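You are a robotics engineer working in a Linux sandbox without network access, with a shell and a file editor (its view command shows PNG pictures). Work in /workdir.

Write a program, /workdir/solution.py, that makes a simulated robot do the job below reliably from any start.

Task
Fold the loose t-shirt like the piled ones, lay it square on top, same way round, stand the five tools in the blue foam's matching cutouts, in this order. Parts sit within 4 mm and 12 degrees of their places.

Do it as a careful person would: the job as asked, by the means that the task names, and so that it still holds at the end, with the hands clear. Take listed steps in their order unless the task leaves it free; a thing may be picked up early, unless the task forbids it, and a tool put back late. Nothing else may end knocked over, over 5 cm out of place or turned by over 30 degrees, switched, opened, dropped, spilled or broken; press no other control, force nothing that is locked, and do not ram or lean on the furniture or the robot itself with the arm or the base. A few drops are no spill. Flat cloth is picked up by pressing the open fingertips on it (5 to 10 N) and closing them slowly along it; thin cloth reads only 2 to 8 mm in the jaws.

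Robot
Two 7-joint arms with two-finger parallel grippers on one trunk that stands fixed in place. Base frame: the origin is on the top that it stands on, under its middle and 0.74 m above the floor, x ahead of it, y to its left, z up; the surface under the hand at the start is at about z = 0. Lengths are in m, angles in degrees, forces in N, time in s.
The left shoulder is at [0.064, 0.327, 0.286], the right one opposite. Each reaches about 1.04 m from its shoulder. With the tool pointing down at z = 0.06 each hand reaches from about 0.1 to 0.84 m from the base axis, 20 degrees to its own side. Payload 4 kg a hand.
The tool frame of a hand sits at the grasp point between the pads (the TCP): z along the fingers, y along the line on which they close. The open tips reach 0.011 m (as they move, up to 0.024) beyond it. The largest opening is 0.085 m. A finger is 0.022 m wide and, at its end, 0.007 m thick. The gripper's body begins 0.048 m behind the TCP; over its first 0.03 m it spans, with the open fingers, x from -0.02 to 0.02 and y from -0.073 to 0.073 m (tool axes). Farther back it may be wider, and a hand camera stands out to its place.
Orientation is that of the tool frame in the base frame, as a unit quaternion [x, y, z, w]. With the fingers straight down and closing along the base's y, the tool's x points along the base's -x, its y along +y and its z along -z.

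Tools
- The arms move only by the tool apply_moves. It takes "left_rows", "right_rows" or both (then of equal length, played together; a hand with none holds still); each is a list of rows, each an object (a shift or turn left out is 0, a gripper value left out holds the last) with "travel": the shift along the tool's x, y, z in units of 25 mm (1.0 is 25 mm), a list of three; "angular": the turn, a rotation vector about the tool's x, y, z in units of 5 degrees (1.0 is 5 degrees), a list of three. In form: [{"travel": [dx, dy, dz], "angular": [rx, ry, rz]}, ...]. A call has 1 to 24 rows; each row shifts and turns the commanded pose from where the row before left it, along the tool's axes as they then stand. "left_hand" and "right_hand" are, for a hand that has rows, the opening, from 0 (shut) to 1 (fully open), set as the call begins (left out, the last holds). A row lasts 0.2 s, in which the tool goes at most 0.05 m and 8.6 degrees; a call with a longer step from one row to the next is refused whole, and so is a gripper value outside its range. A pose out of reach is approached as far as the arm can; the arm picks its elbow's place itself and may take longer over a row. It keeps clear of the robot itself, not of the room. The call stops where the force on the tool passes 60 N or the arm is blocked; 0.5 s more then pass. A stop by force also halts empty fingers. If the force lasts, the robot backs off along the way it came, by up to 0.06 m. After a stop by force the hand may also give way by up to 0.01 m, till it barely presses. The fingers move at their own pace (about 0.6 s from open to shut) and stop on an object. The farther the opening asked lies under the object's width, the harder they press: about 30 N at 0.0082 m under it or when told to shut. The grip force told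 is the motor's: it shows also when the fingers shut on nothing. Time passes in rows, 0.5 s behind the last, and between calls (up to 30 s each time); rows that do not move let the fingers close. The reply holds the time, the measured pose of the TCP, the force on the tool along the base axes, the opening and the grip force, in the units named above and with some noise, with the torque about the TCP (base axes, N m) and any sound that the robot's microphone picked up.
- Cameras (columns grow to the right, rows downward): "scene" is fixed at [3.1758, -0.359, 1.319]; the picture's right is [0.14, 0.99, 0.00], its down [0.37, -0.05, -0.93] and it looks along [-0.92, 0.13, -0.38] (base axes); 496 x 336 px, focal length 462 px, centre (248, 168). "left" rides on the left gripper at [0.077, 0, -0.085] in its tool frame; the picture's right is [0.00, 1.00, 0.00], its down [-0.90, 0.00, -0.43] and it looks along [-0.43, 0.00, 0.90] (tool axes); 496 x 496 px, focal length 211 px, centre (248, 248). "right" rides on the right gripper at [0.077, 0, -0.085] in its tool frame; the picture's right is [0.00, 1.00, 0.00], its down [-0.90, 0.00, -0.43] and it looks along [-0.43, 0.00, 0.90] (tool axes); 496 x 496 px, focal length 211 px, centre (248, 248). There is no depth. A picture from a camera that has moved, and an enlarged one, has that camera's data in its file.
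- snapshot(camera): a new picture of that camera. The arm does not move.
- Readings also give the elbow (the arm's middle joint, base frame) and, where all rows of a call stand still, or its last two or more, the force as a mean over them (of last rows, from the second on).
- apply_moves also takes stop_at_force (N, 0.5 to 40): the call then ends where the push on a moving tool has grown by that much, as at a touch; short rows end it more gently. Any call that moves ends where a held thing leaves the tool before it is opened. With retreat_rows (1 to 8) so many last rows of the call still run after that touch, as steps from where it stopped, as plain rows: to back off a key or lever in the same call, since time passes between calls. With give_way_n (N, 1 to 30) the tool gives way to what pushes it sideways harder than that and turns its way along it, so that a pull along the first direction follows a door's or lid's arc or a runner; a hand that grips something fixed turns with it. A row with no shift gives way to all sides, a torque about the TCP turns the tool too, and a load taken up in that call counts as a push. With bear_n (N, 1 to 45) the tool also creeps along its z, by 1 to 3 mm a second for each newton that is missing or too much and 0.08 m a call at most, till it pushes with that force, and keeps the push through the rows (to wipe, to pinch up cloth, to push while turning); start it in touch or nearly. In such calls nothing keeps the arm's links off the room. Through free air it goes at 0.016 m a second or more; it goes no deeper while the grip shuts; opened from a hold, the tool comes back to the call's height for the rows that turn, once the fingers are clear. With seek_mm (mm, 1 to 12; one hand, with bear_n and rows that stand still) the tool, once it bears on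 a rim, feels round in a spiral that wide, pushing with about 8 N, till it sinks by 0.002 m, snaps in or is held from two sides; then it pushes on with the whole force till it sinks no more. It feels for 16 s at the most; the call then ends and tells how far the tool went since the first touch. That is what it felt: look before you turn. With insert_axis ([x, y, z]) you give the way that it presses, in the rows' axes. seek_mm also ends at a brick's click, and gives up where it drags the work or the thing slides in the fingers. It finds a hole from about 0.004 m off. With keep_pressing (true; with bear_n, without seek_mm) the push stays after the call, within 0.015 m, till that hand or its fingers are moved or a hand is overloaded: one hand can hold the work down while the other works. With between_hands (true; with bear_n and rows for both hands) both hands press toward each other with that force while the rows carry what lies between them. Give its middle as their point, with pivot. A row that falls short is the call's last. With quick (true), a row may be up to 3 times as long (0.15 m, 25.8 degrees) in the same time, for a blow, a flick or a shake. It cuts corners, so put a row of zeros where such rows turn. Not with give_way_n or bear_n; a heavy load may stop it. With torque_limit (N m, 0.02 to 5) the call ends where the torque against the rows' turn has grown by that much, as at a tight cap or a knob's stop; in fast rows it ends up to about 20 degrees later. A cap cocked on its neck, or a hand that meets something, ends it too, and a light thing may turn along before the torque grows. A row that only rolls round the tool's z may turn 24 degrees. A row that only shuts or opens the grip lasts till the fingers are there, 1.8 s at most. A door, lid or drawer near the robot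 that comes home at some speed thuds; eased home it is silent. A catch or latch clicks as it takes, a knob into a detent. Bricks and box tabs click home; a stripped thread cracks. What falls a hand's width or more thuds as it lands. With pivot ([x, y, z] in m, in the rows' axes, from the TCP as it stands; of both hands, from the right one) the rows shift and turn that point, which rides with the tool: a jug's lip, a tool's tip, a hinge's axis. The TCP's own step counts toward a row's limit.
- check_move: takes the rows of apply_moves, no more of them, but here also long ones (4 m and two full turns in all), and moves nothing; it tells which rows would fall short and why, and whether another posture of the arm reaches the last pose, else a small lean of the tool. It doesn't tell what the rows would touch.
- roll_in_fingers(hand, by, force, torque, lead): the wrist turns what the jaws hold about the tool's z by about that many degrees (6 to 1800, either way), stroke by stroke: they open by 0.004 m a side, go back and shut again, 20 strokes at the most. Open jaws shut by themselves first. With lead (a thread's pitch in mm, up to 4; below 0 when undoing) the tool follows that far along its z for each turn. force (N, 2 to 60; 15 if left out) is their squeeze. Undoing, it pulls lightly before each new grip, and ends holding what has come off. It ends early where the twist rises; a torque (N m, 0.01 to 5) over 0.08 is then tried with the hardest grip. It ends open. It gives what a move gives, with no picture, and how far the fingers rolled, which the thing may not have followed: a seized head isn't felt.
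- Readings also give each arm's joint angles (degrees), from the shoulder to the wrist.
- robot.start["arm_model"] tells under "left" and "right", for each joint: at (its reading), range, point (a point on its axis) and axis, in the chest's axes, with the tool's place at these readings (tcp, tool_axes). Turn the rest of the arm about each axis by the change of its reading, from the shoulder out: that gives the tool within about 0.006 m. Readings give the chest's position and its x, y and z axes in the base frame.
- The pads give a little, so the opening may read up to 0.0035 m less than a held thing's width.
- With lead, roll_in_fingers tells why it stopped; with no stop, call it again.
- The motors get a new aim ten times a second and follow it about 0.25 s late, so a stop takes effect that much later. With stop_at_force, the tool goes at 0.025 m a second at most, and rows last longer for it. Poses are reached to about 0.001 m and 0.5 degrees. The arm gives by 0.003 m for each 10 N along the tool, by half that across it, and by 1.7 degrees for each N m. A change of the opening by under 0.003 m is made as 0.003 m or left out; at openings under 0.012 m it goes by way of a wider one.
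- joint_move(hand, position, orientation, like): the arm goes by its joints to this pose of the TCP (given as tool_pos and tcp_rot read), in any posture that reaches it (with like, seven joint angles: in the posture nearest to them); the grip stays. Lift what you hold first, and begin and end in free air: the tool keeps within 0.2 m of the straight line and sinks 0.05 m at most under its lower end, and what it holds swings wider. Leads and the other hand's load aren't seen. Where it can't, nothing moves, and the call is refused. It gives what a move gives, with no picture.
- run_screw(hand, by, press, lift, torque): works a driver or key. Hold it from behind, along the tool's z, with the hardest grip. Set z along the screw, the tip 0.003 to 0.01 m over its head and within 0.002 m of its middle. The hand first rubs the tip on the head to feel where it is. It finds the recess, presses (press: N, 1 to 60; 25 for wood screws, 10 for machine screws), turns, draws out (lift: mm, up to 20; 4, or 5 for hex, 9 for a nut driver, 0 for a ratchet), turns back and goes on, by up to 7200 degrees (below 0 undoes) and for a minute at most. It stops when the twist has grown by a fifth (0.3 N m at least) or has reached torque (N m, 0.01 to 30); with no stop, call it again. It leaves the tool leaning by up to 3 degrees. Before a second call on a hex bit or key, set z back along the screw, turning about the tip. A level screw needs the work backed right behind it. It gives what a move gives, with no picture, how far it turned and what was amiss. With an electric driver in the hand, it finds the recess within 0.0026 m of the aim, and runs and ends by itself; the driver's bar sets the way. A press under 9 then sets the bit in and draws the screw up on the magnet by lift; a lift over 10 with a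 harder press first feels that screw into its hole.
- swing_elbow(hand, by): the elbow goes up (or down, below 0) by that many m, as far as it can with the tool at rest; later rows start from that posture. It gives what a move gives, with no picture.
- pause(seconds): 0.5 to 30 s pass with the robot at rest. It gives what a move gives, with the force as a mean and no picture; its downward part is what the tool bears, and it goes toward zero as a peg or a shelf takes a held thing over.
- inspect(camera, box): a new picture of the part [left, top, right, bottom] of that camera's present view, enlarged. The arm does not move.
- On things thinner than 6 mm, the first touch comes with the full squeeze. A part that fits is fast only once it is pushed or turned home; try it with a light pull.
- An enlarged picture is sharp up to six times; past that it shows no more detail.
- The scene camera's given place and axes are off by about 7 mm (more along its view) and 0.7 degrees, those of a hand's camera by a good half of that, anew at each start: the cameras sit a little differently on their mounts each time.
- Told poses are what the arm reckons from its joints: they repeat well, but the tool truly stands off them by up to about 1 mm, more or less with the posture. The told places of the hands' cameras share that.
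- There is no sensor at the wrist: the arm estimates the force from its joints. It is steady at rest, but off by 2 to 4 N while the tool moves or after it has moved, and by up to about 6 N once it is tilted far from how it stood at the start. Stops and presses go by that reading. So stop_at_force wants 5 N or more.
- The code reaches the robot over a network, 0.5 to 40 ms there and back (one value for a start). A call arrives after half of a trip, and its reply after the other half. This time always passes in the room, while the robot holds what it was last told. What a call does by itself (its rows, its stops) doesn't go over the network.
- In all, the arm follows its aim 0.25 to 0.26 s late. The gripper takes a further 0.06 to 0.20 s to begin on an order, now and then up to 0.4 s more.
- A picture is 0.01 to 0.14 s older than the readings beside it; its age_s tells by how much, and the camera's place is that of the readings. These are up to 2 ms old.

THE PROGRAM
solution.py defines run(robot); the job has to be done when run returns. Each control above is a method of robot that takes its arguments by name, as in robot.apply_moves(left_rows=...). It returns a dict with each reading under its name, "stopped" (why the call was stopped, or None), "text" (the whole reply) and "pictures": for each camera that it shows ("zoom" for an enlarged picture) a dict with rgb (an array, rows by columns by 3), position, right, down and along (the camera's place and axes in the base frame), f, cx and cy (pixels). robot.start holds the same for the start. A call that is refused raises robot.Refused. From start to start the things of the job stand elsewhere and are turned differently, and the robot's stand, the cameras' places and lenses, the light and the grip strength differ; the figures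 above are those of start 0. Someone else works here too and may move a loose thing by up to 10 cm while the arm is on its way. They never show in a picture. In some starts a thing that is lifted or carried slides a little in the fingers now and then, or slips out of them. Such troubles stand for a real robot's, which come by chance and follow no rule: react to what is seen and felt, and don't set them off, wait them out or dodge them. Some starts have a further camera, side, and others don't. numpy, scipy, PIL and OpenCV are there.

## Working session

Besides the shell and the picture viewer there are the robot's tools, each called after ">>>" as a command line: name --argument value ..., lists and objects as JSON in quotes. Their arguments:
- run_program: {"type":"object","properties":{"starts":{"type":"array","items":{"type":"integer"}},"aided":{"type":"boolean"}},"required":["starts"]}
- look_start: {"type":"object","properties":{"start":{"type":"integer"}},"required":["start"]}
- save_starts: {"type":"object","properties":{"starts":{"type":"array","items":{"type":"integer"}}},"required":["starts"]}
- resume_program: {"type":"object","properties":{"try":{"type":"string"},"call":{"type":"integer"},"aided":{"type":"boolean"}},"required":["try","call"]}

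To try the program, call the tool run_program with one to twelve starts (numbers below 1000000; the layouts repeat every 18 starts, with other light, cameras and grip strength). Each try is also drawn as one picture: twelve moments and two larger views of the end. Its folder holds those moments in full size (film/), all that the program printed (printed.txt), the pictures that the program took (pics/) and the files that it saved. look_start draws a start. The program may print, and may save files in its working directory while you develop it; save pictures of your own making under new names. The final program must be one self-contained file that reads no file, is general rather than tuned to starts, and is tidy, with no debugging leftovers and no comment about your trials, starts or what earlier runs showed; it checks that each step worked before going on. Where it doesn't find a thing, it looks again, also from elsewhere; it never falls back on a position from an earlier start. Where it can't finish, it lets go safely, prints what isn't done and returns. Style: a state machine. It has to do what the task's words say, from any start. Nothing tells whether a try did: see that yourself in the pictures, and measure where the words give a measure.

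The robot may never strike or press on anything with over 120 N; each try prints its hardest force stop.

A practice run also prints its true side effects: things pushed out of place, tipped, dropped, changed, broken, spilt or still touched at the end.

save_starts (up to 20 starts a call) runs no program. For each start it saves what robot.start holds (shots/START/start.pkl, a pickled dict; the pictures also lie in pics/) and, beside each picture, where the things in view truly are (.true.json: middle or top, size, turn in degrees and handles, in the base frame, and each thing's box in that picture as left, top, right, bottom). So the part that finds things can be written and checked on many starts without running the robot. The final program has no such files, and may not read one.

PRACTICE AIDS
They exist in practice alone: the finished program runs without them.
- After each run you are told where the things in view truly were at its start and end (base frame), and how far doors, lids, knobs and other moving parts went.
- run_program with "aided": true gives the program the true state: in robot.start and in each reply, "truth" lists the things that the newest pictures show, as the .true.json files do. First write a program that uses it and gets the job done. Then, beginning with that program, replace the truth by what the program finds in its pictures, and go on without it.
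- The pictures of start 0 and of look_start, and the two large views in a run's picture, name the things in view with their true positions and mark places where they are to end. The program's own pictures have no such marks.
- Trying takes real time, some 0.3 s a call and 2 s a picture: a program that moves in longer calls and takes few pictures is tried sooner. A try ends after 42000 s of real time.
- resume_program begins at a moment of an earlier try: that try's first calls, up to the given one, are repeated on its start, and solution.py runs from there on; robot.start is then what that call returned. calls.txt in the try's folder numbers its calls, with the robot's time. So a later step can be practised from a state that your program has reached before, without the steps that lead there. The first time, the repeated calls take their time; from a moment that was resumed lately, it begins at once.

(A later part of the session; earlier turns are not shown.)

```bash
cd /workdir; cat fin/e_motion.py fin/f_scene.py
```

```text
# ------------------------------------------------------------------------------------ motion

SHOULDER = {hand: vec(0.06, 0.33 * SIDE[hand], 0.286) for hand in HANDS}
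MAST = vec(-0.03, 0)
UPPER_ARM, FOREARM, WRIST_TO_TIP, TCP_TO_TIP = 0.4208, 0.3143, 0.3335, 0.024
WIDE_OPEN, LONG_STEP, SAFE_HEIGHT = 0.085, 0.048, 0.15
OTHER = dict(zip(HANDS, reversed(HANDS)))


@dataclass
class Pose:
    """Where a hand's shut fingertips are, which way its camera faces and where its fingers lean to.

    The lean is a level vector in degrees. Without a facing the hand keeps its own, and without
    a lean it leans no more than its reach calls for. step is the length of the rows that lead here.
    """
    tip: np.ndarray
    facing: float = None
    lean: np.ndarray = None
    step: float = LONG_STEP


ASIDE = {'left': Pose(vec(0.42, 0.56, 0.28), 20), 'right': Pose(vec(0.38, -0.42, 0.28), 0)}


def hand_axes(facing, lean):
    return turn(np.cross(lean, Z)) @ turn(Z * facing) @ np.diag([1, -1, -1])


def azimuth(hand, point):
    return angle_of(point - SHOULDER[hand])


def handy(hand, point, facing, period=180):
    """The facing, give or take whole periods, that is nearest to the arm's own heading."""
    return azimuth(hand, point) + wrap(facing - azimuth(hand, point), period)


def nearer_hand(point):
    return 'left' if point[1] > 0.15 else 'right'


def arm_angles(hand, tip, lean):
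    """Shoulder, elbow and wrist angle for tips and leans, and how far these overstep their range."""
    tilt = np.radians(np.linalg.norm(lean, axis=-1, keepdims=True))
    fingers = np.radians(lean) * np.sinc(tilt / np.pi) - Z * np.cos(tilt)
    x, y, up = np.moveaxis(tip - WRIST_TO_TIP * fingers - SHOULDER[hand], -1, 0)
    out, span = np.hypot(x, y), np.sqrt(x * x + y * y + up * up)
    outward = np.degrees(np.arcsin((fingers[..., 0] * x + fingers[..., 1] * y) / out))

    def corner(a, b, opposite):
        return np.degrees(np.arccos(np.clip((a * a + b * b - opposite * opposite) / (2 * a * b), -1, 1)))

    elbow = 180 - corner(UPPER_ARM, FOREARM, span)
    forearm = np.degrees(np.arctan2(out, up)) + corner(span, FOREARM, UPPER_ARM)
    wrist = 180 - outward - forearm
    strain = sum(np.maximum(excess, 0) for excess in (500 * (span - 0.705), elbow - 138, abs(wrist) - 106))
    return forearm - elbow, elbow, wrist, strain


def least_lean(hand, tip):
    """The least lean with which the arm reaches the tip."""
    tilts = np.arange(-40, 70.1, 0.25)
    leans = np.outer(tilts, heading(azimuth(hand, tip)))
    return leans[np.argmin(20 * arm_angles(hand, tip, leans)[3] + abs(tilts))]


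def blend(hand, start, goal, share):
    """The pose that lies a share of the way from start to goal."""
    tip = start.tip + share * (goal.tip - start.tip)
    facing = start.facing if goal.facing is None else start.facing + share * (goal.facing - start.facing)
    if goal.lean is None:
        return Pose(tip, facing, least_lean(hand, tip) + (1 - share) * (start.lean - least_lean(hand, start.tip)))
    return Pose(tip, facing, start.lean + share * (goal.lean - start.lean))


def frame(pose):
    """The TCP and the tool's axes for a pose."""
    axes = hand_axes(pose.facing, pose.lean)
    return pose.tip - TCP_TO_TIP * axes[:, 2], axes


def row_ends(hand_poses, leg):
    """The poses of the hands after each row of a leg, spaced by the rows' limits."""
    goals = {hand: leg.get(hand, pose) for hand, pose in hand_poses.items()}
    shares, effort = np.linspace(0, 1, 21), np.full(20, 1e-9)
    for hand, goal in goals.items():
        frames = [frame(blend(hand, hand_poses[hand], goal, share)) for share in shares]
        for k, (a, b) in enumerate(zip(frames, frames[1:])):
            shift, turned = np.linalg.norm(b[0] - a[0]), np.linalg.norm(turn_between(a[1], b[1]))
            effort[k] = max(effort[k], shift / goal.step, turned / 7.5)
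    total = np.append(0, np.cumsum(effort))
    marks = np.linspace(0, total[-1], int(total[-1] * 0.999) + 2)[1:]
    return [{hand: blend(hand, hand_poses[hand], goal, share) for hand, goal in goals.items()}
            for share in np.interp(marks, total, shares)]


class Rig:
    """The robot's hands and their cameras."""

    def __init__(self, robot):
        self.robot, self.now = robot, dict(robot.start)
        self.mount = {hand: np.zeros(6) for hand in HANDS}
        self.tint = {}

    def call(self, control, **arguments):
        try:
            reply = getattr(self.robot, control)(**arguments)
        except self.robot.Refused as refusal:
            raise Setback(f'{control} was refused: {refusal}') from refusal
        self.now.update(reply)
        return reply

    def frame(self, hand):
        return np.array(self.now[f'{hand}_tool_pos']), Rotation.from_quat(self.now[f'{hand}_tcp_rot']).as_matrix()

    def pose(self, hand):
        tcp, axes = self.frame(hand)
        fingers = axes[:, 2]
        lean = np.degrees(np.arccos(np.clip(-fingers[2], -1, 1))) * heading(angle_of(fingers))
        facing = angle_of(turn(np.cross(Z, lean)) @ axes[:, 0])
        tip = tcp + TCP_TO_TIP * fingers
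        return Pose(tip, handy(hand, tip, facing, 360), lean)

    def tip(self, hand):
        return self.pose(hand).tip

    def gap(self, hand):
        return self.now[f'{hand}_finger_gap']

    def squeeze(self, hand):
        return self.now[f'{hand}_gripper_force']

    def rows(self, hand, poses):
        frames = [self.frame(hand)] + [frame(pose) for pose in poses]
        return [{'travel': ((b[0] - a[0]) @ a[1] / 0.025).tolist(), 'angular': (turn_between(a[1], b[1]) / 5).tolist()}
                for a, b in zip(frames, frames[1:])]

    def move(self, *legs, fingers=None, settle=0, touch=None):
        """Goes along the legs, each a dict of poses by hand. With touch (N), tells whether one ended the move."""
        way = [{hand: self.pose(hand) for leg in legs for hand in leg}]
        for leg in legs:
            way += row_ends(way[-1], leg)
        way = way[1:] + way[-1:] * settle
        for first in range(0, len(way), 24):
            part = way[first:first + 24]
            arguments = {'stop_at_force': touch} if touch else {}
            for hand in part[0]:
                arguments[f'{hand}_rows'] = self.rows(hand, [poses[hand] for poses in part])
                if fingers is not None and not first:
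                    arguments[f'{hand}_hand'] = min(1.0, fingers / WIDE_OPEN)
            stopped = self.call('apply_moves', **arguments)['stopped']
            if stopped and touch and 'as was asked' in stopped:
                return True
            if stopped or any(np.linalg.norm(self.tip(hand) - pose.tip) > 0.03 for hand, pose in part[-1].items()):
                raise Setback(stopped or 'a hand fell short of its way')
        return False

    def stay(self, hands, fingers=None, rows=1, **options):
        """Rows that stand still, while the fingers work or the hands press."""
        for hand in hands:
            options[f'{hand}_rows'] = [{'travel': [0, 0, 0]}] * rows
            if fingers is not None:
                options[f'{hand}_hand'] = min(1.0, fingers / WIDE_OPEN)
        self.call('apply_moves', **options)

    def rise(self, hands, z=SAFE_HEIGHT):
        low = {hand: Pose(at_height(self.tip(hand), z)) for hand in hands if self.tip(hand)[2] < z - 0.015}
        if low:
            self.move(low)

    def travel(self, hand, goal):
        """Takes an empty hand to a pose in free air, and opens it; a long way goes by the joints."""
        if apart(self.tip(hand), goal.tip) > 0.03:
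            self.rise([hand])
        start = self.pose(hand)
        goal = blend(hand, start, goal, 1.0)
        twisted = abs(self.now[f'{hand}_joint angles'][2]) > 30
        if twisted or apart(start.tip, goal.tip) > 0.45 or abs(goal.facing - start.facing) > 120:
            self.rise([hand])
            tcp, axes = frame(replace(goal, tip=at_height(goal.tip, max(goal.tip[2], SAFE_HEIGHT))))
            bearing = azimuth(hand, goal.tip)
            shoulder, elbow, wrist, _ = arm_angles(hand, goal.tip, goal.lean)
            like = [-SIDE[hand] * bearing, shoulder, 0, elbow, 0, wrist, SIDE[hand] * wrap(bearing - goal.facing)]
            self.call('joint_move', hand=hand, position=tcp.tolist(), like=[float(angle) for angle in like],
                      orientation=Rotation.from_matrix(axes).as_quat().tolist())
        self.move({hand: goal}, fingers=WIDE_OPEN)

    def withdraw(self, hand):
        if np.linalg.norm(self.tip(hand) - ASIDE[hand].tip) > 0.03:
            self.travel(hand, ASIDE[hand])

    def view(self, hand, place=None, half=None):
        """A new view from the hand; with half, an enlarged one of that much round the place."""
        def placed(picture):
            return View(picture, *self.frame(hand), self.gap(hand), self.mount[hand], self.tint.get(hand, Z))

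        view = placed(self.call('snapshot', camera=hand)['pictures'][hand])
        if hand not in self.tint:
            self.tint[hand] = table_tint(view)
            view.retint(self.tint[hand])
        if half is None:
            return view
        size = np.array(view.clear.shape[::-1])
        reach = min(1.1 * half * view.focal / (view.position[2] - place[2]), size.min() / 2)
        middle = np.clip(view.pixels(place), reach, size - reach)
        box = [int(edge) for edge in (*(middle - reach), *(middle + reach))]
        return placed(self.call('inspect', camera=hand, box=box)['pictures']['zoom'])


# ----------------------------------------------------------------------------------- looking

# Places from which the whole table can be searched, those where things mostly lie first.
STATIONS = [vec(x, y) for x, y in ((0.45, -0.24), (0.45, 0.0), (0.46, 0.56), (0.46, 0.8),
                                   (0.45, 0.28), (0.2, 0.0), (0.16, 0.63), (0.16, 0.86))]
PILE_STATIONS = [vec(0.25, 0.73), vec(0.42, 0.6), vec(0.42, 0.35)]
ROBOT_FEET = [MAST, *SHOULDER.values()]


class Scene:
    """What is known about the things on the table, and the ways of looking at them."""

    def __init__(self, rig):
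        self.rig = rig
        self.foam = self.pile = self.shirt = None
        self.pile_top = PILE_TOP
        self.sightings = {}

    def obstacles(self, besides=None):
        """(shape, height) of everything known, besides one tool."""
        tools = [s.obstacle for s in self.sightings.values() if s.tool is not besides]
        others = [(self.foam.outline, FOAM_TOP), (self.pile, self.pile_top), (self.shirt, 0.06)]
        return tools + [(shape, top) for shape, top in others if shape]

    def foam_leeway(self):
        """(shape, height) of what the foam and the tools in it may take up, should someone move it."""
        outline = self.foam.outline
        tops = [s.obstacle[1] for s in self.sightings.values() if outline.distance(s.centre) == 0]
        leeway = replace(outline, length=outline.length + 0.2, width=outline.width + 0.2, corner=0.1)
        return leeway, max([FOAM_TOP, *tops])

    def look(self, hand, place, z, facing=None, back=0.0, half=None):
        """A view with the fingertips at the height z, and by back short of the place."""
        bearing = azimuth(hand, place)
        facing = bearing if facing is None else handy(hand, place, facing, 360)
        tip = at_height(place - back * heading(facing), z)
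        tip += max(0.0, 0.24 - apart(tip, SHOULDER[hand])) * heading(bearing)
        self.rig.withdraw(OTHER[hand])
        self.rig.travel(hand, Pose(tip, facing))
        return self.rig.view(hand, place, half)

    def look_at_foam(self, hand):
        for place in ([self.foam.outline.centre] if self.foam else []) + STATIONS[1::-1] + STATIONS[2:]:
            rough = find_foam(self.look(hand, place, 0.2, back=0.05))
            if rough and apart(rough.outline.centre, place) > 0.04:
                self.look(hand, rough.outline.centre, 0.2, back=0.05)
            foam = rough and find_foam(self.rig.view(hand, rough.outline.centre, 0.13))
            if foam:
                self.note_foam(foam)
                return foam
        raise Setback('the foam is not in view')

    def note_foam(self, foam):
        """Notes where the foam is. Its cutouts, seen or not, and the tools in them have gone along with it."""
        old, self.foam = self.foam or foam, foam
        turned = wrap(foam.outline.yaw - old.outline.yaw, 180)

        def moved(point):
            return foam.outline.centre + turn(Z * turned) @ (point - old.outline.centre)

        whole = abs(foam.outline.length - old.outline.length) + abs(foam.outline.width - old.outline.width) < 0.005
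        if whole and len(foam.cutouts) < len(old.cutouts):
            foam.cutouts = {name: replace(cutout, centre=moved(cutout.centre), yaw=cutout.yaw + turned)
                            for name, cutout in old.cutouts.items()}
        for sighting in self.sightings.values():
            if old.outline.distance(sighting.centre) == 0:
                sighting.centre, sighting.axes = moved(sighting.centre), turn(Z * turned) @ sighting.axes

    def calibrate(self, hand):
        """Finds how the hand's camera sits on its mount, from views of the foam from all round."""
        place = self.look_at_foam(hand).outline.centre
        views = [self.look(hand, place, z, azimuth(hand, place) + side, back, 0.16)
                 for side, z, back in ((-90, 0.15, 0.05), (0, 0.22, 0.0), (90, 0.15, 0.05), (0, 0.13, 0.07))]
        foams = [find_foam(view) for view in views]
        if not all(foams):
            raise Setback('the foam is not in view')
        mount, misfit = fit_mount(views, foams)
        if misfit > 0.0015:
            raise Setback('the views of the foam disagree')
        self.rig.mount[hand] = mount

    def look_at_pile(self):
        """Finds the pile anew: near where it is thought to be, or else anywhere on its side of the table."""
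        known = [(self.pile.centre, facing) for facing in (0, 60)] if self.pile else []
        for place, facing in known + [(place, 0) for place in PILE_STATIONS]:
            view = self.look('left', place, 0.34, facing)
            with suppress(Setback):
                pile = find_pile(view, place) if self.pile_top == PILE_TOP else find_stack(view, self.pile)
                if pile:
                    self.pile = pile
                    return pile
        raise Setback('the pile is not in view')

    def look_at_shirt(self, place):
        """Looks with both hands, from the two sides of the place."""
        goals = {hand: Pose(at_height(place + 0.17 * SIDE[hand] * Y, 0.3), 0) for hand in HANDS}
        for hand in sorted(HANDS, key=lambda h: -apart(goals[h].tip, self.rig.tip(OTHER[h]))):
            self.rig.travel(hand, goals[hand])
        self.shirt = Cloth([self.rig.view(hand) for hand in HANDS], place, 0.005, self.pile)
        return self.shirt

    def spot(self, tool, view, place, radius):
        """The tool in this view, if it is within the radius of the place."""
        def rests_at(point):
            if apart(point, place) > radius or not inside(point, TABLE, -0.03):
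                return []
            if min(apart(point, foot) for foot in ROBOT_FEET) < 0.12:
                return []
            under = [(self.foam.outline, FOAM_TOP), (self.pile, self.pile_top)]
            floor = max([top for shape, top in under if shape and shape.distance(point) == 0], default=0.0)
            sunk = [(np.eye(3), FOAM_FLOOR)] if floor == FOAM_TOP else []
            return sunk + [(rest, floor) for rest in tool.rests]

        return find_tool(view, tool, rests_at)

    def survey_tools(self):
        for facing in (0, 50):
            for place in STATIONS:
                missing = [tool for tool in TOOLS if tool.name not in self.sightings]
                if not missing:
                    return
                view = self.look(nearer_hand(place), place, 0.25, facing, back=0.03, half=0.17)
                self.sightings.update({s.tool.name: s for s in (self.spot(t, view, place, 0.2) for t in missing) if s})

    def look_closely(self, rough):
        hand, place = nearer_hand(rough.centre), rough.centre
        facing = None if rough.footprint.corner else handy(hand, place, rough.footprint.yaw)
        view = self.look(hand, place, max(0.14, rough.foot[2] + 0.11), facing, back=0.02, half=0.08)
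        return self.spot(rough.tool, view, place, 0.035)

    def locate(self, tool):
        """A close sighting of the tool: where it was last, or else wherever a search finds it."""
        last = self.sightings.get(tool.name)
        found = last and self.look_closely(last)
        places = sorted(STATIONS + [last.centre], key=lambda p: apart(p, last.centre)) if last else STATIONS
        for place in places:
            if found:
                break
            rough = self.spot(tool, self.look(nearer_hand(place), place, 0.25, back=0.03, half=0.19), place, 0.25)
            found = rough and self.look_closely(rough)
        if not found:
            raise Setback(f'the {tool.name} is not in view')
        self.sightings[tool.name] = found
        return found
```

```bash
cd /workdir; cat fin/g_push.py fin/h_toolwork.py
```

```text
# -------------------------------------------------------------------------- sliding the pile

# The left hand pushes the pile with its two open fingers. Places are complex here, and angles in radians.
HEAVY_END = 0.02        # how far the pile's weight lies from its middle, toward the fold
GYRATION = 0.019        # the squared radius of gyration of that weight
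HALF_PILE = np.array([FOLDED_LENGTH, FOLDED_WIDTH]) / 2 - 0.004


def flat(point):
    return point[0] + 1j * point[1]


def spatial(place, z=0.0):
    return vec(place.real, place.imag, z)


@dataclass
class Push:
    """An arc, or an array of arcs, for the middle of the pile's weight."""
    place: complex
    yaw: float
    course: float       # in the pile's own frame
    bend: float
    length: float

    def after(self, share):
        turned = self.bend * self.length * share
        chord = self.length * share * np.sinc(turned / (2 * np.pi))
        return self.place + chord * np.exp(1j * (self.yaw + self.course + turned / 2)), self.yaw + turned

    def contact(self):
        """Where and along which normal the fingers push, in the pile's frame; their slant, and their miss."""
        edge = np.round(self.course / (np.pi / 2)).astype(int) % 4
        normal = edge * np.pi / 2
        slant = wrap(self.course - normal, 2 * np.pi)
        depth = HALF_PILE[edge % 2] + HEAVY_END * np.cos(normal)
        ideal = -(self.bend * GYRATION + depth * np.sin(slant)) / np.cos(slant) - HEAVY_END * np.sin(normal)
        room = HALF_PILE[1 - edge % 2] - 0.055
        along = np.clip(ideal, -room, room)
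        return np.exp(1j * normal) * (1j * along - HALF_PILE[edge % 2]) - HEAVY_END, normal, slant, abs(ideal - along)

    def cost(self, region, posts):
        """High if the pile or the fingers would leave the region or meet a post, given as (point, radius)."""
        point, normal, slant, miss = self.contact()
        excess = [miss - 0.022, abs(slant) / 4 - 0.06]
        for share in np.linspace(0, 1, 6):
            place, yaw = self.after(share)
            ahead = np.exp(1j * yaw)
            fingers = [place + ahead * (point + np.exp(1j * normal) * (side - 0.045)) for side in (0.05j, -0.05j)]
            reach = abs(np.mean(fingers, axis=0) - flat(SHOULDER['left']))
            excess += [0.2 - reach, reach - 0.72]
            middle = place - ahead * HEAVY_END
            corners = [middle + ahead * flat(HALF_PILE * signs) for signs in ((1, 1), (1, -1), (-1, 1), (-1, -1))]
            for spot in fingers + corners:
                excess += [region[0] - spot.real, spot.real - region[1], region[2] - spot.imag, spot.imag - region[3]]
            for post, radius in posts:
                local = (flat(post) - middle) / ahead
                beyond = np.maximum(abs(np.column_stack([local.real, local.imag])) - HALF_PILE, 0)
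                excess += [radius - np.hypot(*beyond.T), *(radius + 0.01 - abs(f - flat(post)) for f in fingers)]
        effort = 0.12 + self.length + 0.8 * slant ** 2 + 2 * miss + 0.004 * self.bend ** 2 * self.length
        return effort + 20 * np.maximum(excess, 0).sum(axis=0)


def first_push(pile, goal, slack, region, posts, samples=12000):
    """The first of the up to three pushes that bring the pile most cheaply within slack of the goal."""
    random = np.random.default_rng(0).uniform
    start = flat(pile.centre + HEAVY_END * heading(pile.yaw)), np.radians(pile.yaw)
    plans = []
    for detours in range(3):
        pushes, (place, yaw) = [], (np.full(samples, value) for value in start)
        for _ in range(detours):
            course = np.floor(random(0, 4, samples)) * np.pi / 2 + random(-0.24, 0.24, samples)
            pushes.append(Push(place, yaw, course, random(-6, 6, samples), random(0.02, 0.35, samples)))
            place, yaw = pushes[-1].after(1)
        shares = random(-1, 1, (3, samples))
        off = shares * np.array(slack)[:, None]
        end_yaw = np.radians(goal.yaw + off[2])
        shift = flat(goal.centre) + flat(off) + HEAVY_END * np.exp(1j * end_yaw) - place
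        turned = wrap(end_yaw - yaw, 2 * np.pi)
        length = abs(shift) / np.sinc(turned / (2 * np.pi))
        pushes.append(Push(place, yaw, np.angle(shift) - yaw - turned / 2, turned / length, length))
        costs = sum(push.cost(region, posts) for push in pushes) + 0.06 * (shares ** 2).sum(axis=0)
        best = np.argmin(costs)
        plans.append((costs[best], Push(*(field[best] for field in vars(pushes[0]).values()))))
    cost, push = min(plans, key=lambda plan: plan[0])
    if cost > 4:
        raise Setback('there is no free way for the pile')
    return push


def make_push(rig, push):
    """Makes the push; gives the place and yaw that the pile should have then."""
    point, normal, _, _ = push.contact()

    def pose(share, back, z, step=LONG_STEP):
        place, yaw = push.after(share)
        tip = place + np.exp(1j * yaw) * (point - np.exp(1j * normal) * (back + 0.011))
        z += 0.003 + fingertip_reach(WIDE_OPEN) - TCP_TO_TIP
        return Pose(spatial(tip, z), np.degrees(yaw + normal), step=step)

    halfway = pose(0.5, 0, 0)
    flip = handy('left', halfway.tip, halfway.facing) - halfway.facing

    def leg(*arguments):
        goal = pose(*arguments)
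        return {'left': replace(goal, facing=goal.facing + flip)}

    rig.travel('left', leg(0, 0.025, SAFE_HEIGHT)['left'])
    rig.move(leg(0, 0.025, 0.085))
    if rig.move(leg(0, 0.025, 0, 0.005), touch=9):
        raise Setback('the fingers came down on something beside the pile')
    shares = np.linspace(0, 1, int(push.length / 0.028) + 2)[1:]
    rig.move(leg(0, 0, 0, 0.0125), *(leg(share, 0, 0, 0.03) for share in shares),
             leg(1, 0.02, 0, 0.03), leg(1, 0.02, SAFE_HEIGHT))
    place, yaw = push.after(1)
    return spatial(place - HEAVY_END * np.exp(1j * yaw)), np.degrees(yaw)


def slide_pile(scene, goal, slack, region):
    """Looks and pushes by turns till the pile is at the goal, give or take about slack (x, y, yaw)."""
    posts = [(MAST, 0.06), (SHOULDER['left'], 0.075)]
    posts += [(s.centre, s.footprint.length / 2 + 0.015) for s in scene.sightings.values()]
    for _ in range(8):
        pile = scene.look_at_pile()
        off = np.append((pile.centre - goal.centre)[:2], wrap(pile.yaw - goal.yaw))
        if (abs(off) < 1.4 * np.array(slack)).all():
            return
        pile.centre, pile.yaw = make_push(scene.rig, first_push(pile, goal, slack, region, posts))
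    raise Setback('the pushes do not bring the pile to its place')


# ---------------------------------------------------------------------------- handling tools

PARKING = {'left': [vec(0.555, 0.94), vec(0.555, 0.87), vec(0.5, 0.965)],
           'right': [vec(0.53, -0.36), vec(0.42, -0.36), vec(0.32, -0.36)]}
PAD_TO_TIP, FINGER_PLAY, CARRY_CLEARANCE = 0.012, 0.014, 0.018
SEARCH_PATTERN = [(0, 0), (2.2, 0), (-2.2, 0), (0, 2), (0, -2), (4.4, 0), (-4.4, 0), (6.6, 0), (-6.6, 0), (0, 0)]  # mm


@dataclass
class Grasp:
    """How a hand holds a tool."""
    hand: str
    sighting: Sighting
    width: float        # between the pads
    pad: float          # height of the pads' middle over the tool's foot
    tilt: float         # lean of the fingers toward where the camera faces
    facing: float       # of the hand when it takes the tool

    def pose(self, foot, facing, step=LONG_STEP):
        lean = self.tilt * heading(facing)
        return Pose(foot + Z * self.pad + PAD_TO_TIP * hand_axes(facing, lean)[:, 2], facing, lean, step)

    def foot(self, pose):
        return pose.tip - self.pose(vec(0, 0), pose.facing).tip

    def room(self, foot, facing, obstacles):
        """How far the open fingers stay from the obstacles."""
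        pose, half = self.pose(foot, facing), (self.width + FINGER_PLAY) / 2
        fingers = np.vstack([block((-0.011, 0.011), (-half - 0.008, half + 0.008), (0,)),
                             block((-0.017, 0.017), (-half - 0.022, half + 0.022), (-0.04,))])
        points = pose.tip + fingers @ hand_axes(facing, pose.lean).T
        return min(np.maximum(shape.distance(points), points[:, 2] - top).min() for shape, top in obstacles)

    def strain(self, foot, facing):
        """How far the arm oversteps its range at a place and over it."""
        tips = np.array([at_height(foot, z) for z in (0.03, 0.1)])
        return arm_angles(self.hand, tips, self.tilt * heading(facing))[3].sum()

    def best_facing(self, foot, yaw, obstacles):
        """The merit and the facing that suit fingers and arm best, for a tool that has this yaw or is round."""
        bearing = azimuth(self.hand, foot)
        offs = range(-90, 91, 10) if self.sighting.footprint.corner else wrap(yaw - bearing + np.array([0, 180]))
        return max((min(self.room(foot, bearing + off, obstacles), 0.012) - 0.00003 * abs(off)
                    - 0.002 * self.strain(foot, bearing + off), bearing + off) for off in offs if abs(off) < 130)


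def grasp_of(sighting, tilt, facing=None):
    pad = sighting.tool.grip + PAD_TO_TIP if sighting.stands else max(0.019, sighting.height / 2)
    return Grasp(nearer_hand(sighting.centre), sighting, sighting.footprint.width, pad, tilt, facing)


def route(grasp, start, goal, obstacles):
    """Close points along a low way between two places, each at the height of what has to be cleared there."""
    radius = max(np.hypot(grasp.sighting.footprint.length, grasp.width) / 2, grasp.width / 2 + 0.02) + 0.008

    def heights(points):
        ramps = [top - 2 * np.maximum(shape.distance(points) - radius, 0) for shape, top in obstacles]
        return np.maximum(np.max(ramps, axis=0), 0)

    def ways(vias, count):
        share = np.linspace(0, 1, count)[:, None]
        vias = vias[:, None]
        return np.concatenate([start + share * (vias - start), vias + share * (goal - vias)], axis=1) * (1, 1, 0)

    vias = np.vstack([(start + goal) / 2, block(np.arange(0.22, 0.58, 0.035), np.arange(-0.36, 0.97, 0.035), (0,))])
    points = ways(vias, 40)
    outward = points - at_height(SHOULDER[grasp.hand], 0)
    leans = grasp.tilt * outward / np.linalg.norm(outward, axis=2, keepdims=True)
    toll = 1 + 60 * heights(points) + 4 * arm_angles(grasp.hand, points + 0.04 * Z, leans)[3]
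    best = np.argmin((np.linalg.norm(np.diff(points, axis=1), axis=2) * toll[:, 1:]).sum(axis=1))
    points = ways(vias[best:best + 1], 200)[0]
    points[:, 2] = heights(points)
    return points


class ToolWork:
    """Picking up, carrying and setting down the tools."""

    def __init__(self, scene):
        self.scene, self.rig = scene, scene.rig
        self.grasp = None

    def plan_grasp(self, sighting, *goals):
        """The grasp for a tool, with no more tilt than the reach calls for, there and at the goals."""
        obstacles, options = self.scene.obstacles(sighting.tool), []
        for grasp in (grasp_of(sighting, tilt) for tilt in range(-30, 31, 5)):
            merit, grasp.facing = grasp.best_facing(sighting.foot, sighting.footprint.yaw, obstacles)
            merit -= 0.002 * sum(grasp.strain(goal, azimuth(grasp.hand, goal)) for goal in goals)
            options.append((merit - 0.0005 * abs(grasp.tilt), grasp))
        return max(options, key=lambda option: option[0])[1]

    def pick(self, grasp):
        """Grips a tool; higher up than planned, if the fingers meet something beside it."""
        hand, sighting, foot, facing = grasp.hand, grasp.sighting, grasp.sighting.foot, grasp.facing
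        over = foot + Z * (sighting.height - grasp.pad + 0.025)
        self.rig.move({hand: grasp.pose(at_height(foot, max(over[2], 0.07)), facing)}, {hand: grasp.pose(over, facing)},
                      fingers=grasp.width + FINGER_PLAY)
        touched = self.rig.move({hand: grasp.pose(foot, facing, 0.005)}, touch=8)
        short = grasp.foot(self.rig.pose(hand))[2] - foot[2]
        if touched and short > 0.006:
            grasp = replace(grasp, pad=grasp.pad + short + 0.002)
            if grasp.pad > sighting.height + PAD_TO_TIP - 0.008:
                raise Setback(f'the fingers came down on something at the {sighting.tool.name}')
            self.rig.move({hand: grasp.pose(foot, facing)})
        self.rig.stay([hand], fingers=0)
        if not -0.011 < self.rig.gap(hand) - grasp.width < 0.004:
            raise Setback(f'the {sighting.tool.name} is not in the fingers')
        self.grasp = grasp

    def take(self, sighting, *goals):
        """Picks a tool up, after putting aside any other one that leaves the fingers no room."""
        grasp = self.plan_grasp(sighting, *goals)
        in_the_way = [other.tool for other in self.scene.sightings.values()
                      if other is not sighting and grasp.room(sighting.foot, grasp.facing, [other.obstacle]) < 0.001]
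        for tool in in_the_way:
            self.pick(self.plan_grasp(self.scene.locate(tool)))
            self.put_aside()
        self.pick(self.plan_grasp(self.scene.locate(sighting.tool), *goals) if in_the_way else grasp)

    def check_hold(self):
        if self.rig.gap(self.grasp.hand) < self.grasp.width - 0.012:
            raise Setback(f'the {self.grasp.sighting.tool.name} has slipped out')

    def carry(self, goal, facing, *further_obstacles):
        """Takes the held tool to over the goal, as low as the things on the way allow."""
        grasp, start = self.grasp, self.rig.pose(self.grasp.hand)
        obstacles = [*self.scene.obstacles(grasp.sighting.tool), *further_obstacles]
        points = route(grasp, grasp.foot(start), goal, obstacles) + Z * CARRY_CLEARANCE
        points = np.vstack([grasp.foot(start), points])
        gone = np.append(0, np.cumsum(np.linalg.norm(np.diff(points, axis=0), axis=1)))
        shares = np.linspace(0, 1, int(gone[-1] / 0.022) + 2)[1:]
        feet = np.array([np.interp(shares * gone[-1], gone, column) for column in points.T]).T
        turning = np.clip((shares * gone[-1] - gone[1]) / (gone[-1] - gone[1] + 1e-9), 0, 1)
        self.rig.move(*({grasp.hand: grasp.pose(foot, start.facing + share * (facing - start.facing), 0.025)}
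                        for foot, share in zip(feet, turning)))
        self.check_hold()

    def feel_down(self, foot, facing):
        """Lowers the held tool till it touches; gives the height that its foot should have then."""
        hand = self.grasp.hand
        over = at_height(foot, self.grasp.foot(self.rig.pose(hand))[2])
        self.rig.move({hand: self.grasp.pose(over, facing)})
        self.rig.move({hand: self.grasp.pose(over, facing)},
                      {hand: self.grasp.pose(foot - 0.006 * Z, facing, 0.004)}, touch=6)
        self.check_hold()
        return self.grasp.foot(self.rig.pose(hand))[2]

    def release(self):
        """Opens the fingers a little and draws them off; notes where the tool should be now."""
        grasp, self.grasp = self.grasp, None
        pose, old = self.rig.pose(grasp.hand), grasp.sighting
        axes = turn(Z * (pose.facing - grasp.facing)) @ old.axes
        self.scene.sightings[old.tool.name] = Sighting(old.tool, grasp.foot(pose) + Z * old.height / 2, axes)
        self.rig.stay([grasp.hand], fingers=max(self.rig.gap(grasp.hand), grasp.width - 0.007) + FINGER_PLAY)
        back = pose.tip - 0.055 * hand_axes(pose.facing, pose.lean)[:, 2]
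        self.rig.move({grasp.hand: replace(pose, tip=back)}, {grasp.hand: Pose(at_height(back, SAFE_HEIGHT))})

    def set_down(self, place, facing, *further_obstacles):
        self.carry(place, facing, *further_obstacles)
        self.feel_down(place, facing)
        self.release()

    def free_place(self, hand, tool, reaches, lane=(0.0,)):
        """The place at one of these reaches with most room, also at the distances lane outward from it."""
        bearings, obstacles = np.arange(-60, 61, 5), [*self.scene.obstacles(tool), self.scene.foam_leeway()]
        places = [at_height(SHOULDER[hand], 0) + reach * heading(bearing) for reach in reaches for bearing in bearings]

        def merit(place):
            points = place + np.outer(lane, heading(azimuth(hand, place)))
            room = min(shape.distance(points).min() for shape, _ in obstacles)
            return min(room, 0.1) - 0.05 * apart(place, self.rig.tip(hand))

        return max((place for place in places if inside(place, TABLE, 0.06) and nearer_hand(place) == hand), key=merit)

    def put_aside(self):
        """Gets rid of a held tool, or notes where it has slipped out."""
        grasp = self.grasp
        try:
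            self.check_hold()
            place = self.free_place(grasp.hand, grasp.sighting.tool, (0.4, 0.45, 0.5, 0.55))
            self.set_down(place, azimuth(grasp.hand, place), self.scene.foam_leeway())
        finally:
            if self.grasp:
                self.release()

    def upright(self, tool):
        """Locates the tool and sees that it stands on the table: if it lies, it is tipped up in a free place."""
        for _ in range(9):
            sighting = self.scene.locate(tool)
            if sighting.stands and self.scene.foam.outline.distance(sighting.centre) > 0:
                return sighting
            hand, yaw = nearer_hand(sighting.centre), sighting.footprint.yaw
            goal = self.free_place(hand, tool, (0.58,), np.arange(-0.2, 0.07, 0.02))
            bearing = azimuth(hand, goal)
            place = goal - 0.05 * heading(bearing)
            if not sighting.stands and apart(sighting.centre, place) < 0.025 and abs(wrap(yaw - bearing)) < 25:
                self.tip_up(sighting, handy(hand, place, yaw, 360), goal)
                continue
            self.take(sighting, place)
            outward = azimuth(hand, sighting.centre)
            off = 0 if sighting.stands else wrap(self.grasp.facing - outward) - wrap(yaw - outward)
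            self.set_down(place, bearing + np.clip(off, -110, 110))
        raise Setback(f'the {tool.name} does not come to stand')

    def tip_up(self, sighting, facing, goal):
        """Turns the end of the tool that points away from the arm upward, and stands it at the goal."""
        self.pick(grasp_of(sighting, -30, facing))
        grasp, half = self.grasp, sighting.footprint.length / 2
        high = replace(grasp, pad=np.hypot(half, sighting.height / 2) + CARRY_CLEARANCE)
        self.rig.move(*({grasp.hand: replace(high, tilt=tilt).pose(foot, facing, 0.02)}
                        for tilt, foot in zip(np.linspace(-30, 60, 14), np.linspace(sighting.foot, goal, 14))))
        raised = turn(90 * np.cross(heading(facing), Z)) @ sighting.axes
        self.grasp = replace(grasp, sighting=replace(sighting, axes=raised), pad=max(half, 0.019), tilt=60)
        self.feel_down(goal, facing)
        self.release()

    def is_parked(self, tool):
        sighting = self.scene.sightings.get(tool.name)
        return sighting and min(apart(sighting.centre, place) for hand in HANDS for place in PARKING[hand]) < 0.02

    def park(self, tool):
        """Puts the tool at the table's edge, out of the shirt's way."""
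        sighting = self.scene.locate(tool)
        hand, obstacles, shape = nearer_hand(sighting.centre), self.scene.obstacles(tool), sighting.footprint

        def room(place):
            ends = place + np.outer((-0.5, 0, 0.5), heading(azimuth(hand, place)) * (shape.length - shape.width))
            return min(0.022, min(other.distance(ends).min() for other, _ in obstacles) - shape.width / 2)

        place = max(PARKING[hand], key=room)
        if room(place) < 0.012:
            raise Setback(f'there is no room to park the {tool.name}')
        self.take(sighting, place)
        self.set_down(place, azimuth(hand, place))
        self.scene.locate(tool)
        if not self.is_parked(tool):
            raise Setback(f'the {tool.name} has not stayed where it was put')

    def check_foam(self, hand):
        if self.scene.foam.has_moved(self.rig.view(hand)):
            raise Setback('the foam has moved')

    def seat(self, cutout, facing):
        """Lowers the held tool to its cutout's floor. If it has shifted in the fingers, it is tried a bit aside."""
        hand = self.grasp.hand
        for along, across in SEARCH_PATTERN:
            self.check_foam(hand)
            foot = at_height(cutout.centre + turn(Z * facing) @ vec(along, across) / 1000, FOAM_FLOOR)
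            height = self.feel_down(foot, facing)
            if height < FOAM_TOP - 0.004:
                return self.check_foam(hand)
            self.rig.move({hand: self.grasp.pose(at_height(foot, height + CARRY_CLEARANCE), facing, 0.02)})
            if height > FOAM_TOP + 0.012:
                break
        raise Setback(f'the {self.grasp.sighting.tool.name} does not go into its cutout')

    def is_seated(self, tool):
        sighting, cutout = self.scene.sightings.get(tool.name), self.scene.foam.cutouts.get(tool.name)
        return (sighting and cutout and sighting.stands and apart(sighting.centre, cutout.centre) < 0.006
                and (tool.round or abs(wrap(sighting.footprint.yaw - cutout.yaw, 180)) < 10))

    def check_seat(self, tool):
        self.scene.locate(tool)
        if not self.is_seated(tool):
            raise Setback(f'the {tool.name} does not stand in its cutout')

    def insert(self, tool):
        """Stands the tool in its cutout, and looks whether it stays there."""
        hand = nearer_hand(self.upright(tool).centre)
        cutout = self.scene.look_at_foam(hand).cutouts.get(tool.name)
        if not cutout:
            raise Setback(f'the cutout for the {tool.name} is not in view')
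        sighting = self.scene.locate(tool)
        if nearer_hand(sighting.centre) != hand or not sighting.stands:
            raise Setback(f'the {tool.name} has moved')
        self.take(sighting, cutout.centre)
        foot = at_height(cutout.centre, FOAM_FLOOR)
        facing = self.grasp.best_facing(foot, cutout.yaw, self.scene.obstacles(tool))[1]
        self.carry(cutout.centre, facing, self.scene.foam_leeway())
        self.seat(cutout, facing)
        self.release()
        self.check_seat(tool)

    def drag_foam(self, goal, hand='right'):
        """Slides the foam to the goal, holding it by the wall between the level's slot and its edge."""
        for _ in range(4):
            foam = self.scene.look_at_foam(hand)
            outline, slot = foam.outline, foam.cutouts.get('level')
            turned = wrap(goal.yaw - outline.yaw, 180)
            if apart(outline.centre, goal.centre) < 0.006 and abs(turned) < 4:
                return
            if not slot:
                raise Setback('the slot by which the foam is held is not in view')
            aside = outline.local(slot.centre)[1]
            wall = (outline.width - slot.width) / 2 - abs(aside)
            grip = slot.centre + np.sign(aside) * (slot.width + wall) / 2 * heading(outline.yaw + 90)
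            facing, low = handy(hand, grip, outline.yaw), FOAM_FLOOR + 0.0035

            def at(point, z, step, yaw=0.0):
                return {hand: Pose(at_height(point, z), facing + yaw, 0 * Z, step)}

            self.rig.move(at(grip, 0.1, LONG_STEP), at(grip, FOAM_TOP + 0.015, LONG_STEP), fingers=wall + 0.012)
            if self.rig.move(at(grip, FOAM_TOP + 0.015, LONG_STEP), at(grip, low, 0.005), touch=8):
                raise Setback('the fingers came down on the foam')
            self.rig.stay([hand], fingers=wall - 0.005)
            if self.rig.squeeze(hand) < 5:
                raise Setback('the foam is not in the fingers')
            self.rig.move(at(goal.centre + turn(Z * turned) @ (grip - outline.centre), low, 0.02, turned))
            self.rig.stay([hand], fingers=wall + 0.012)
            self.rig.rise([hand])
        raise Setback('the foam does not come to its place')
```

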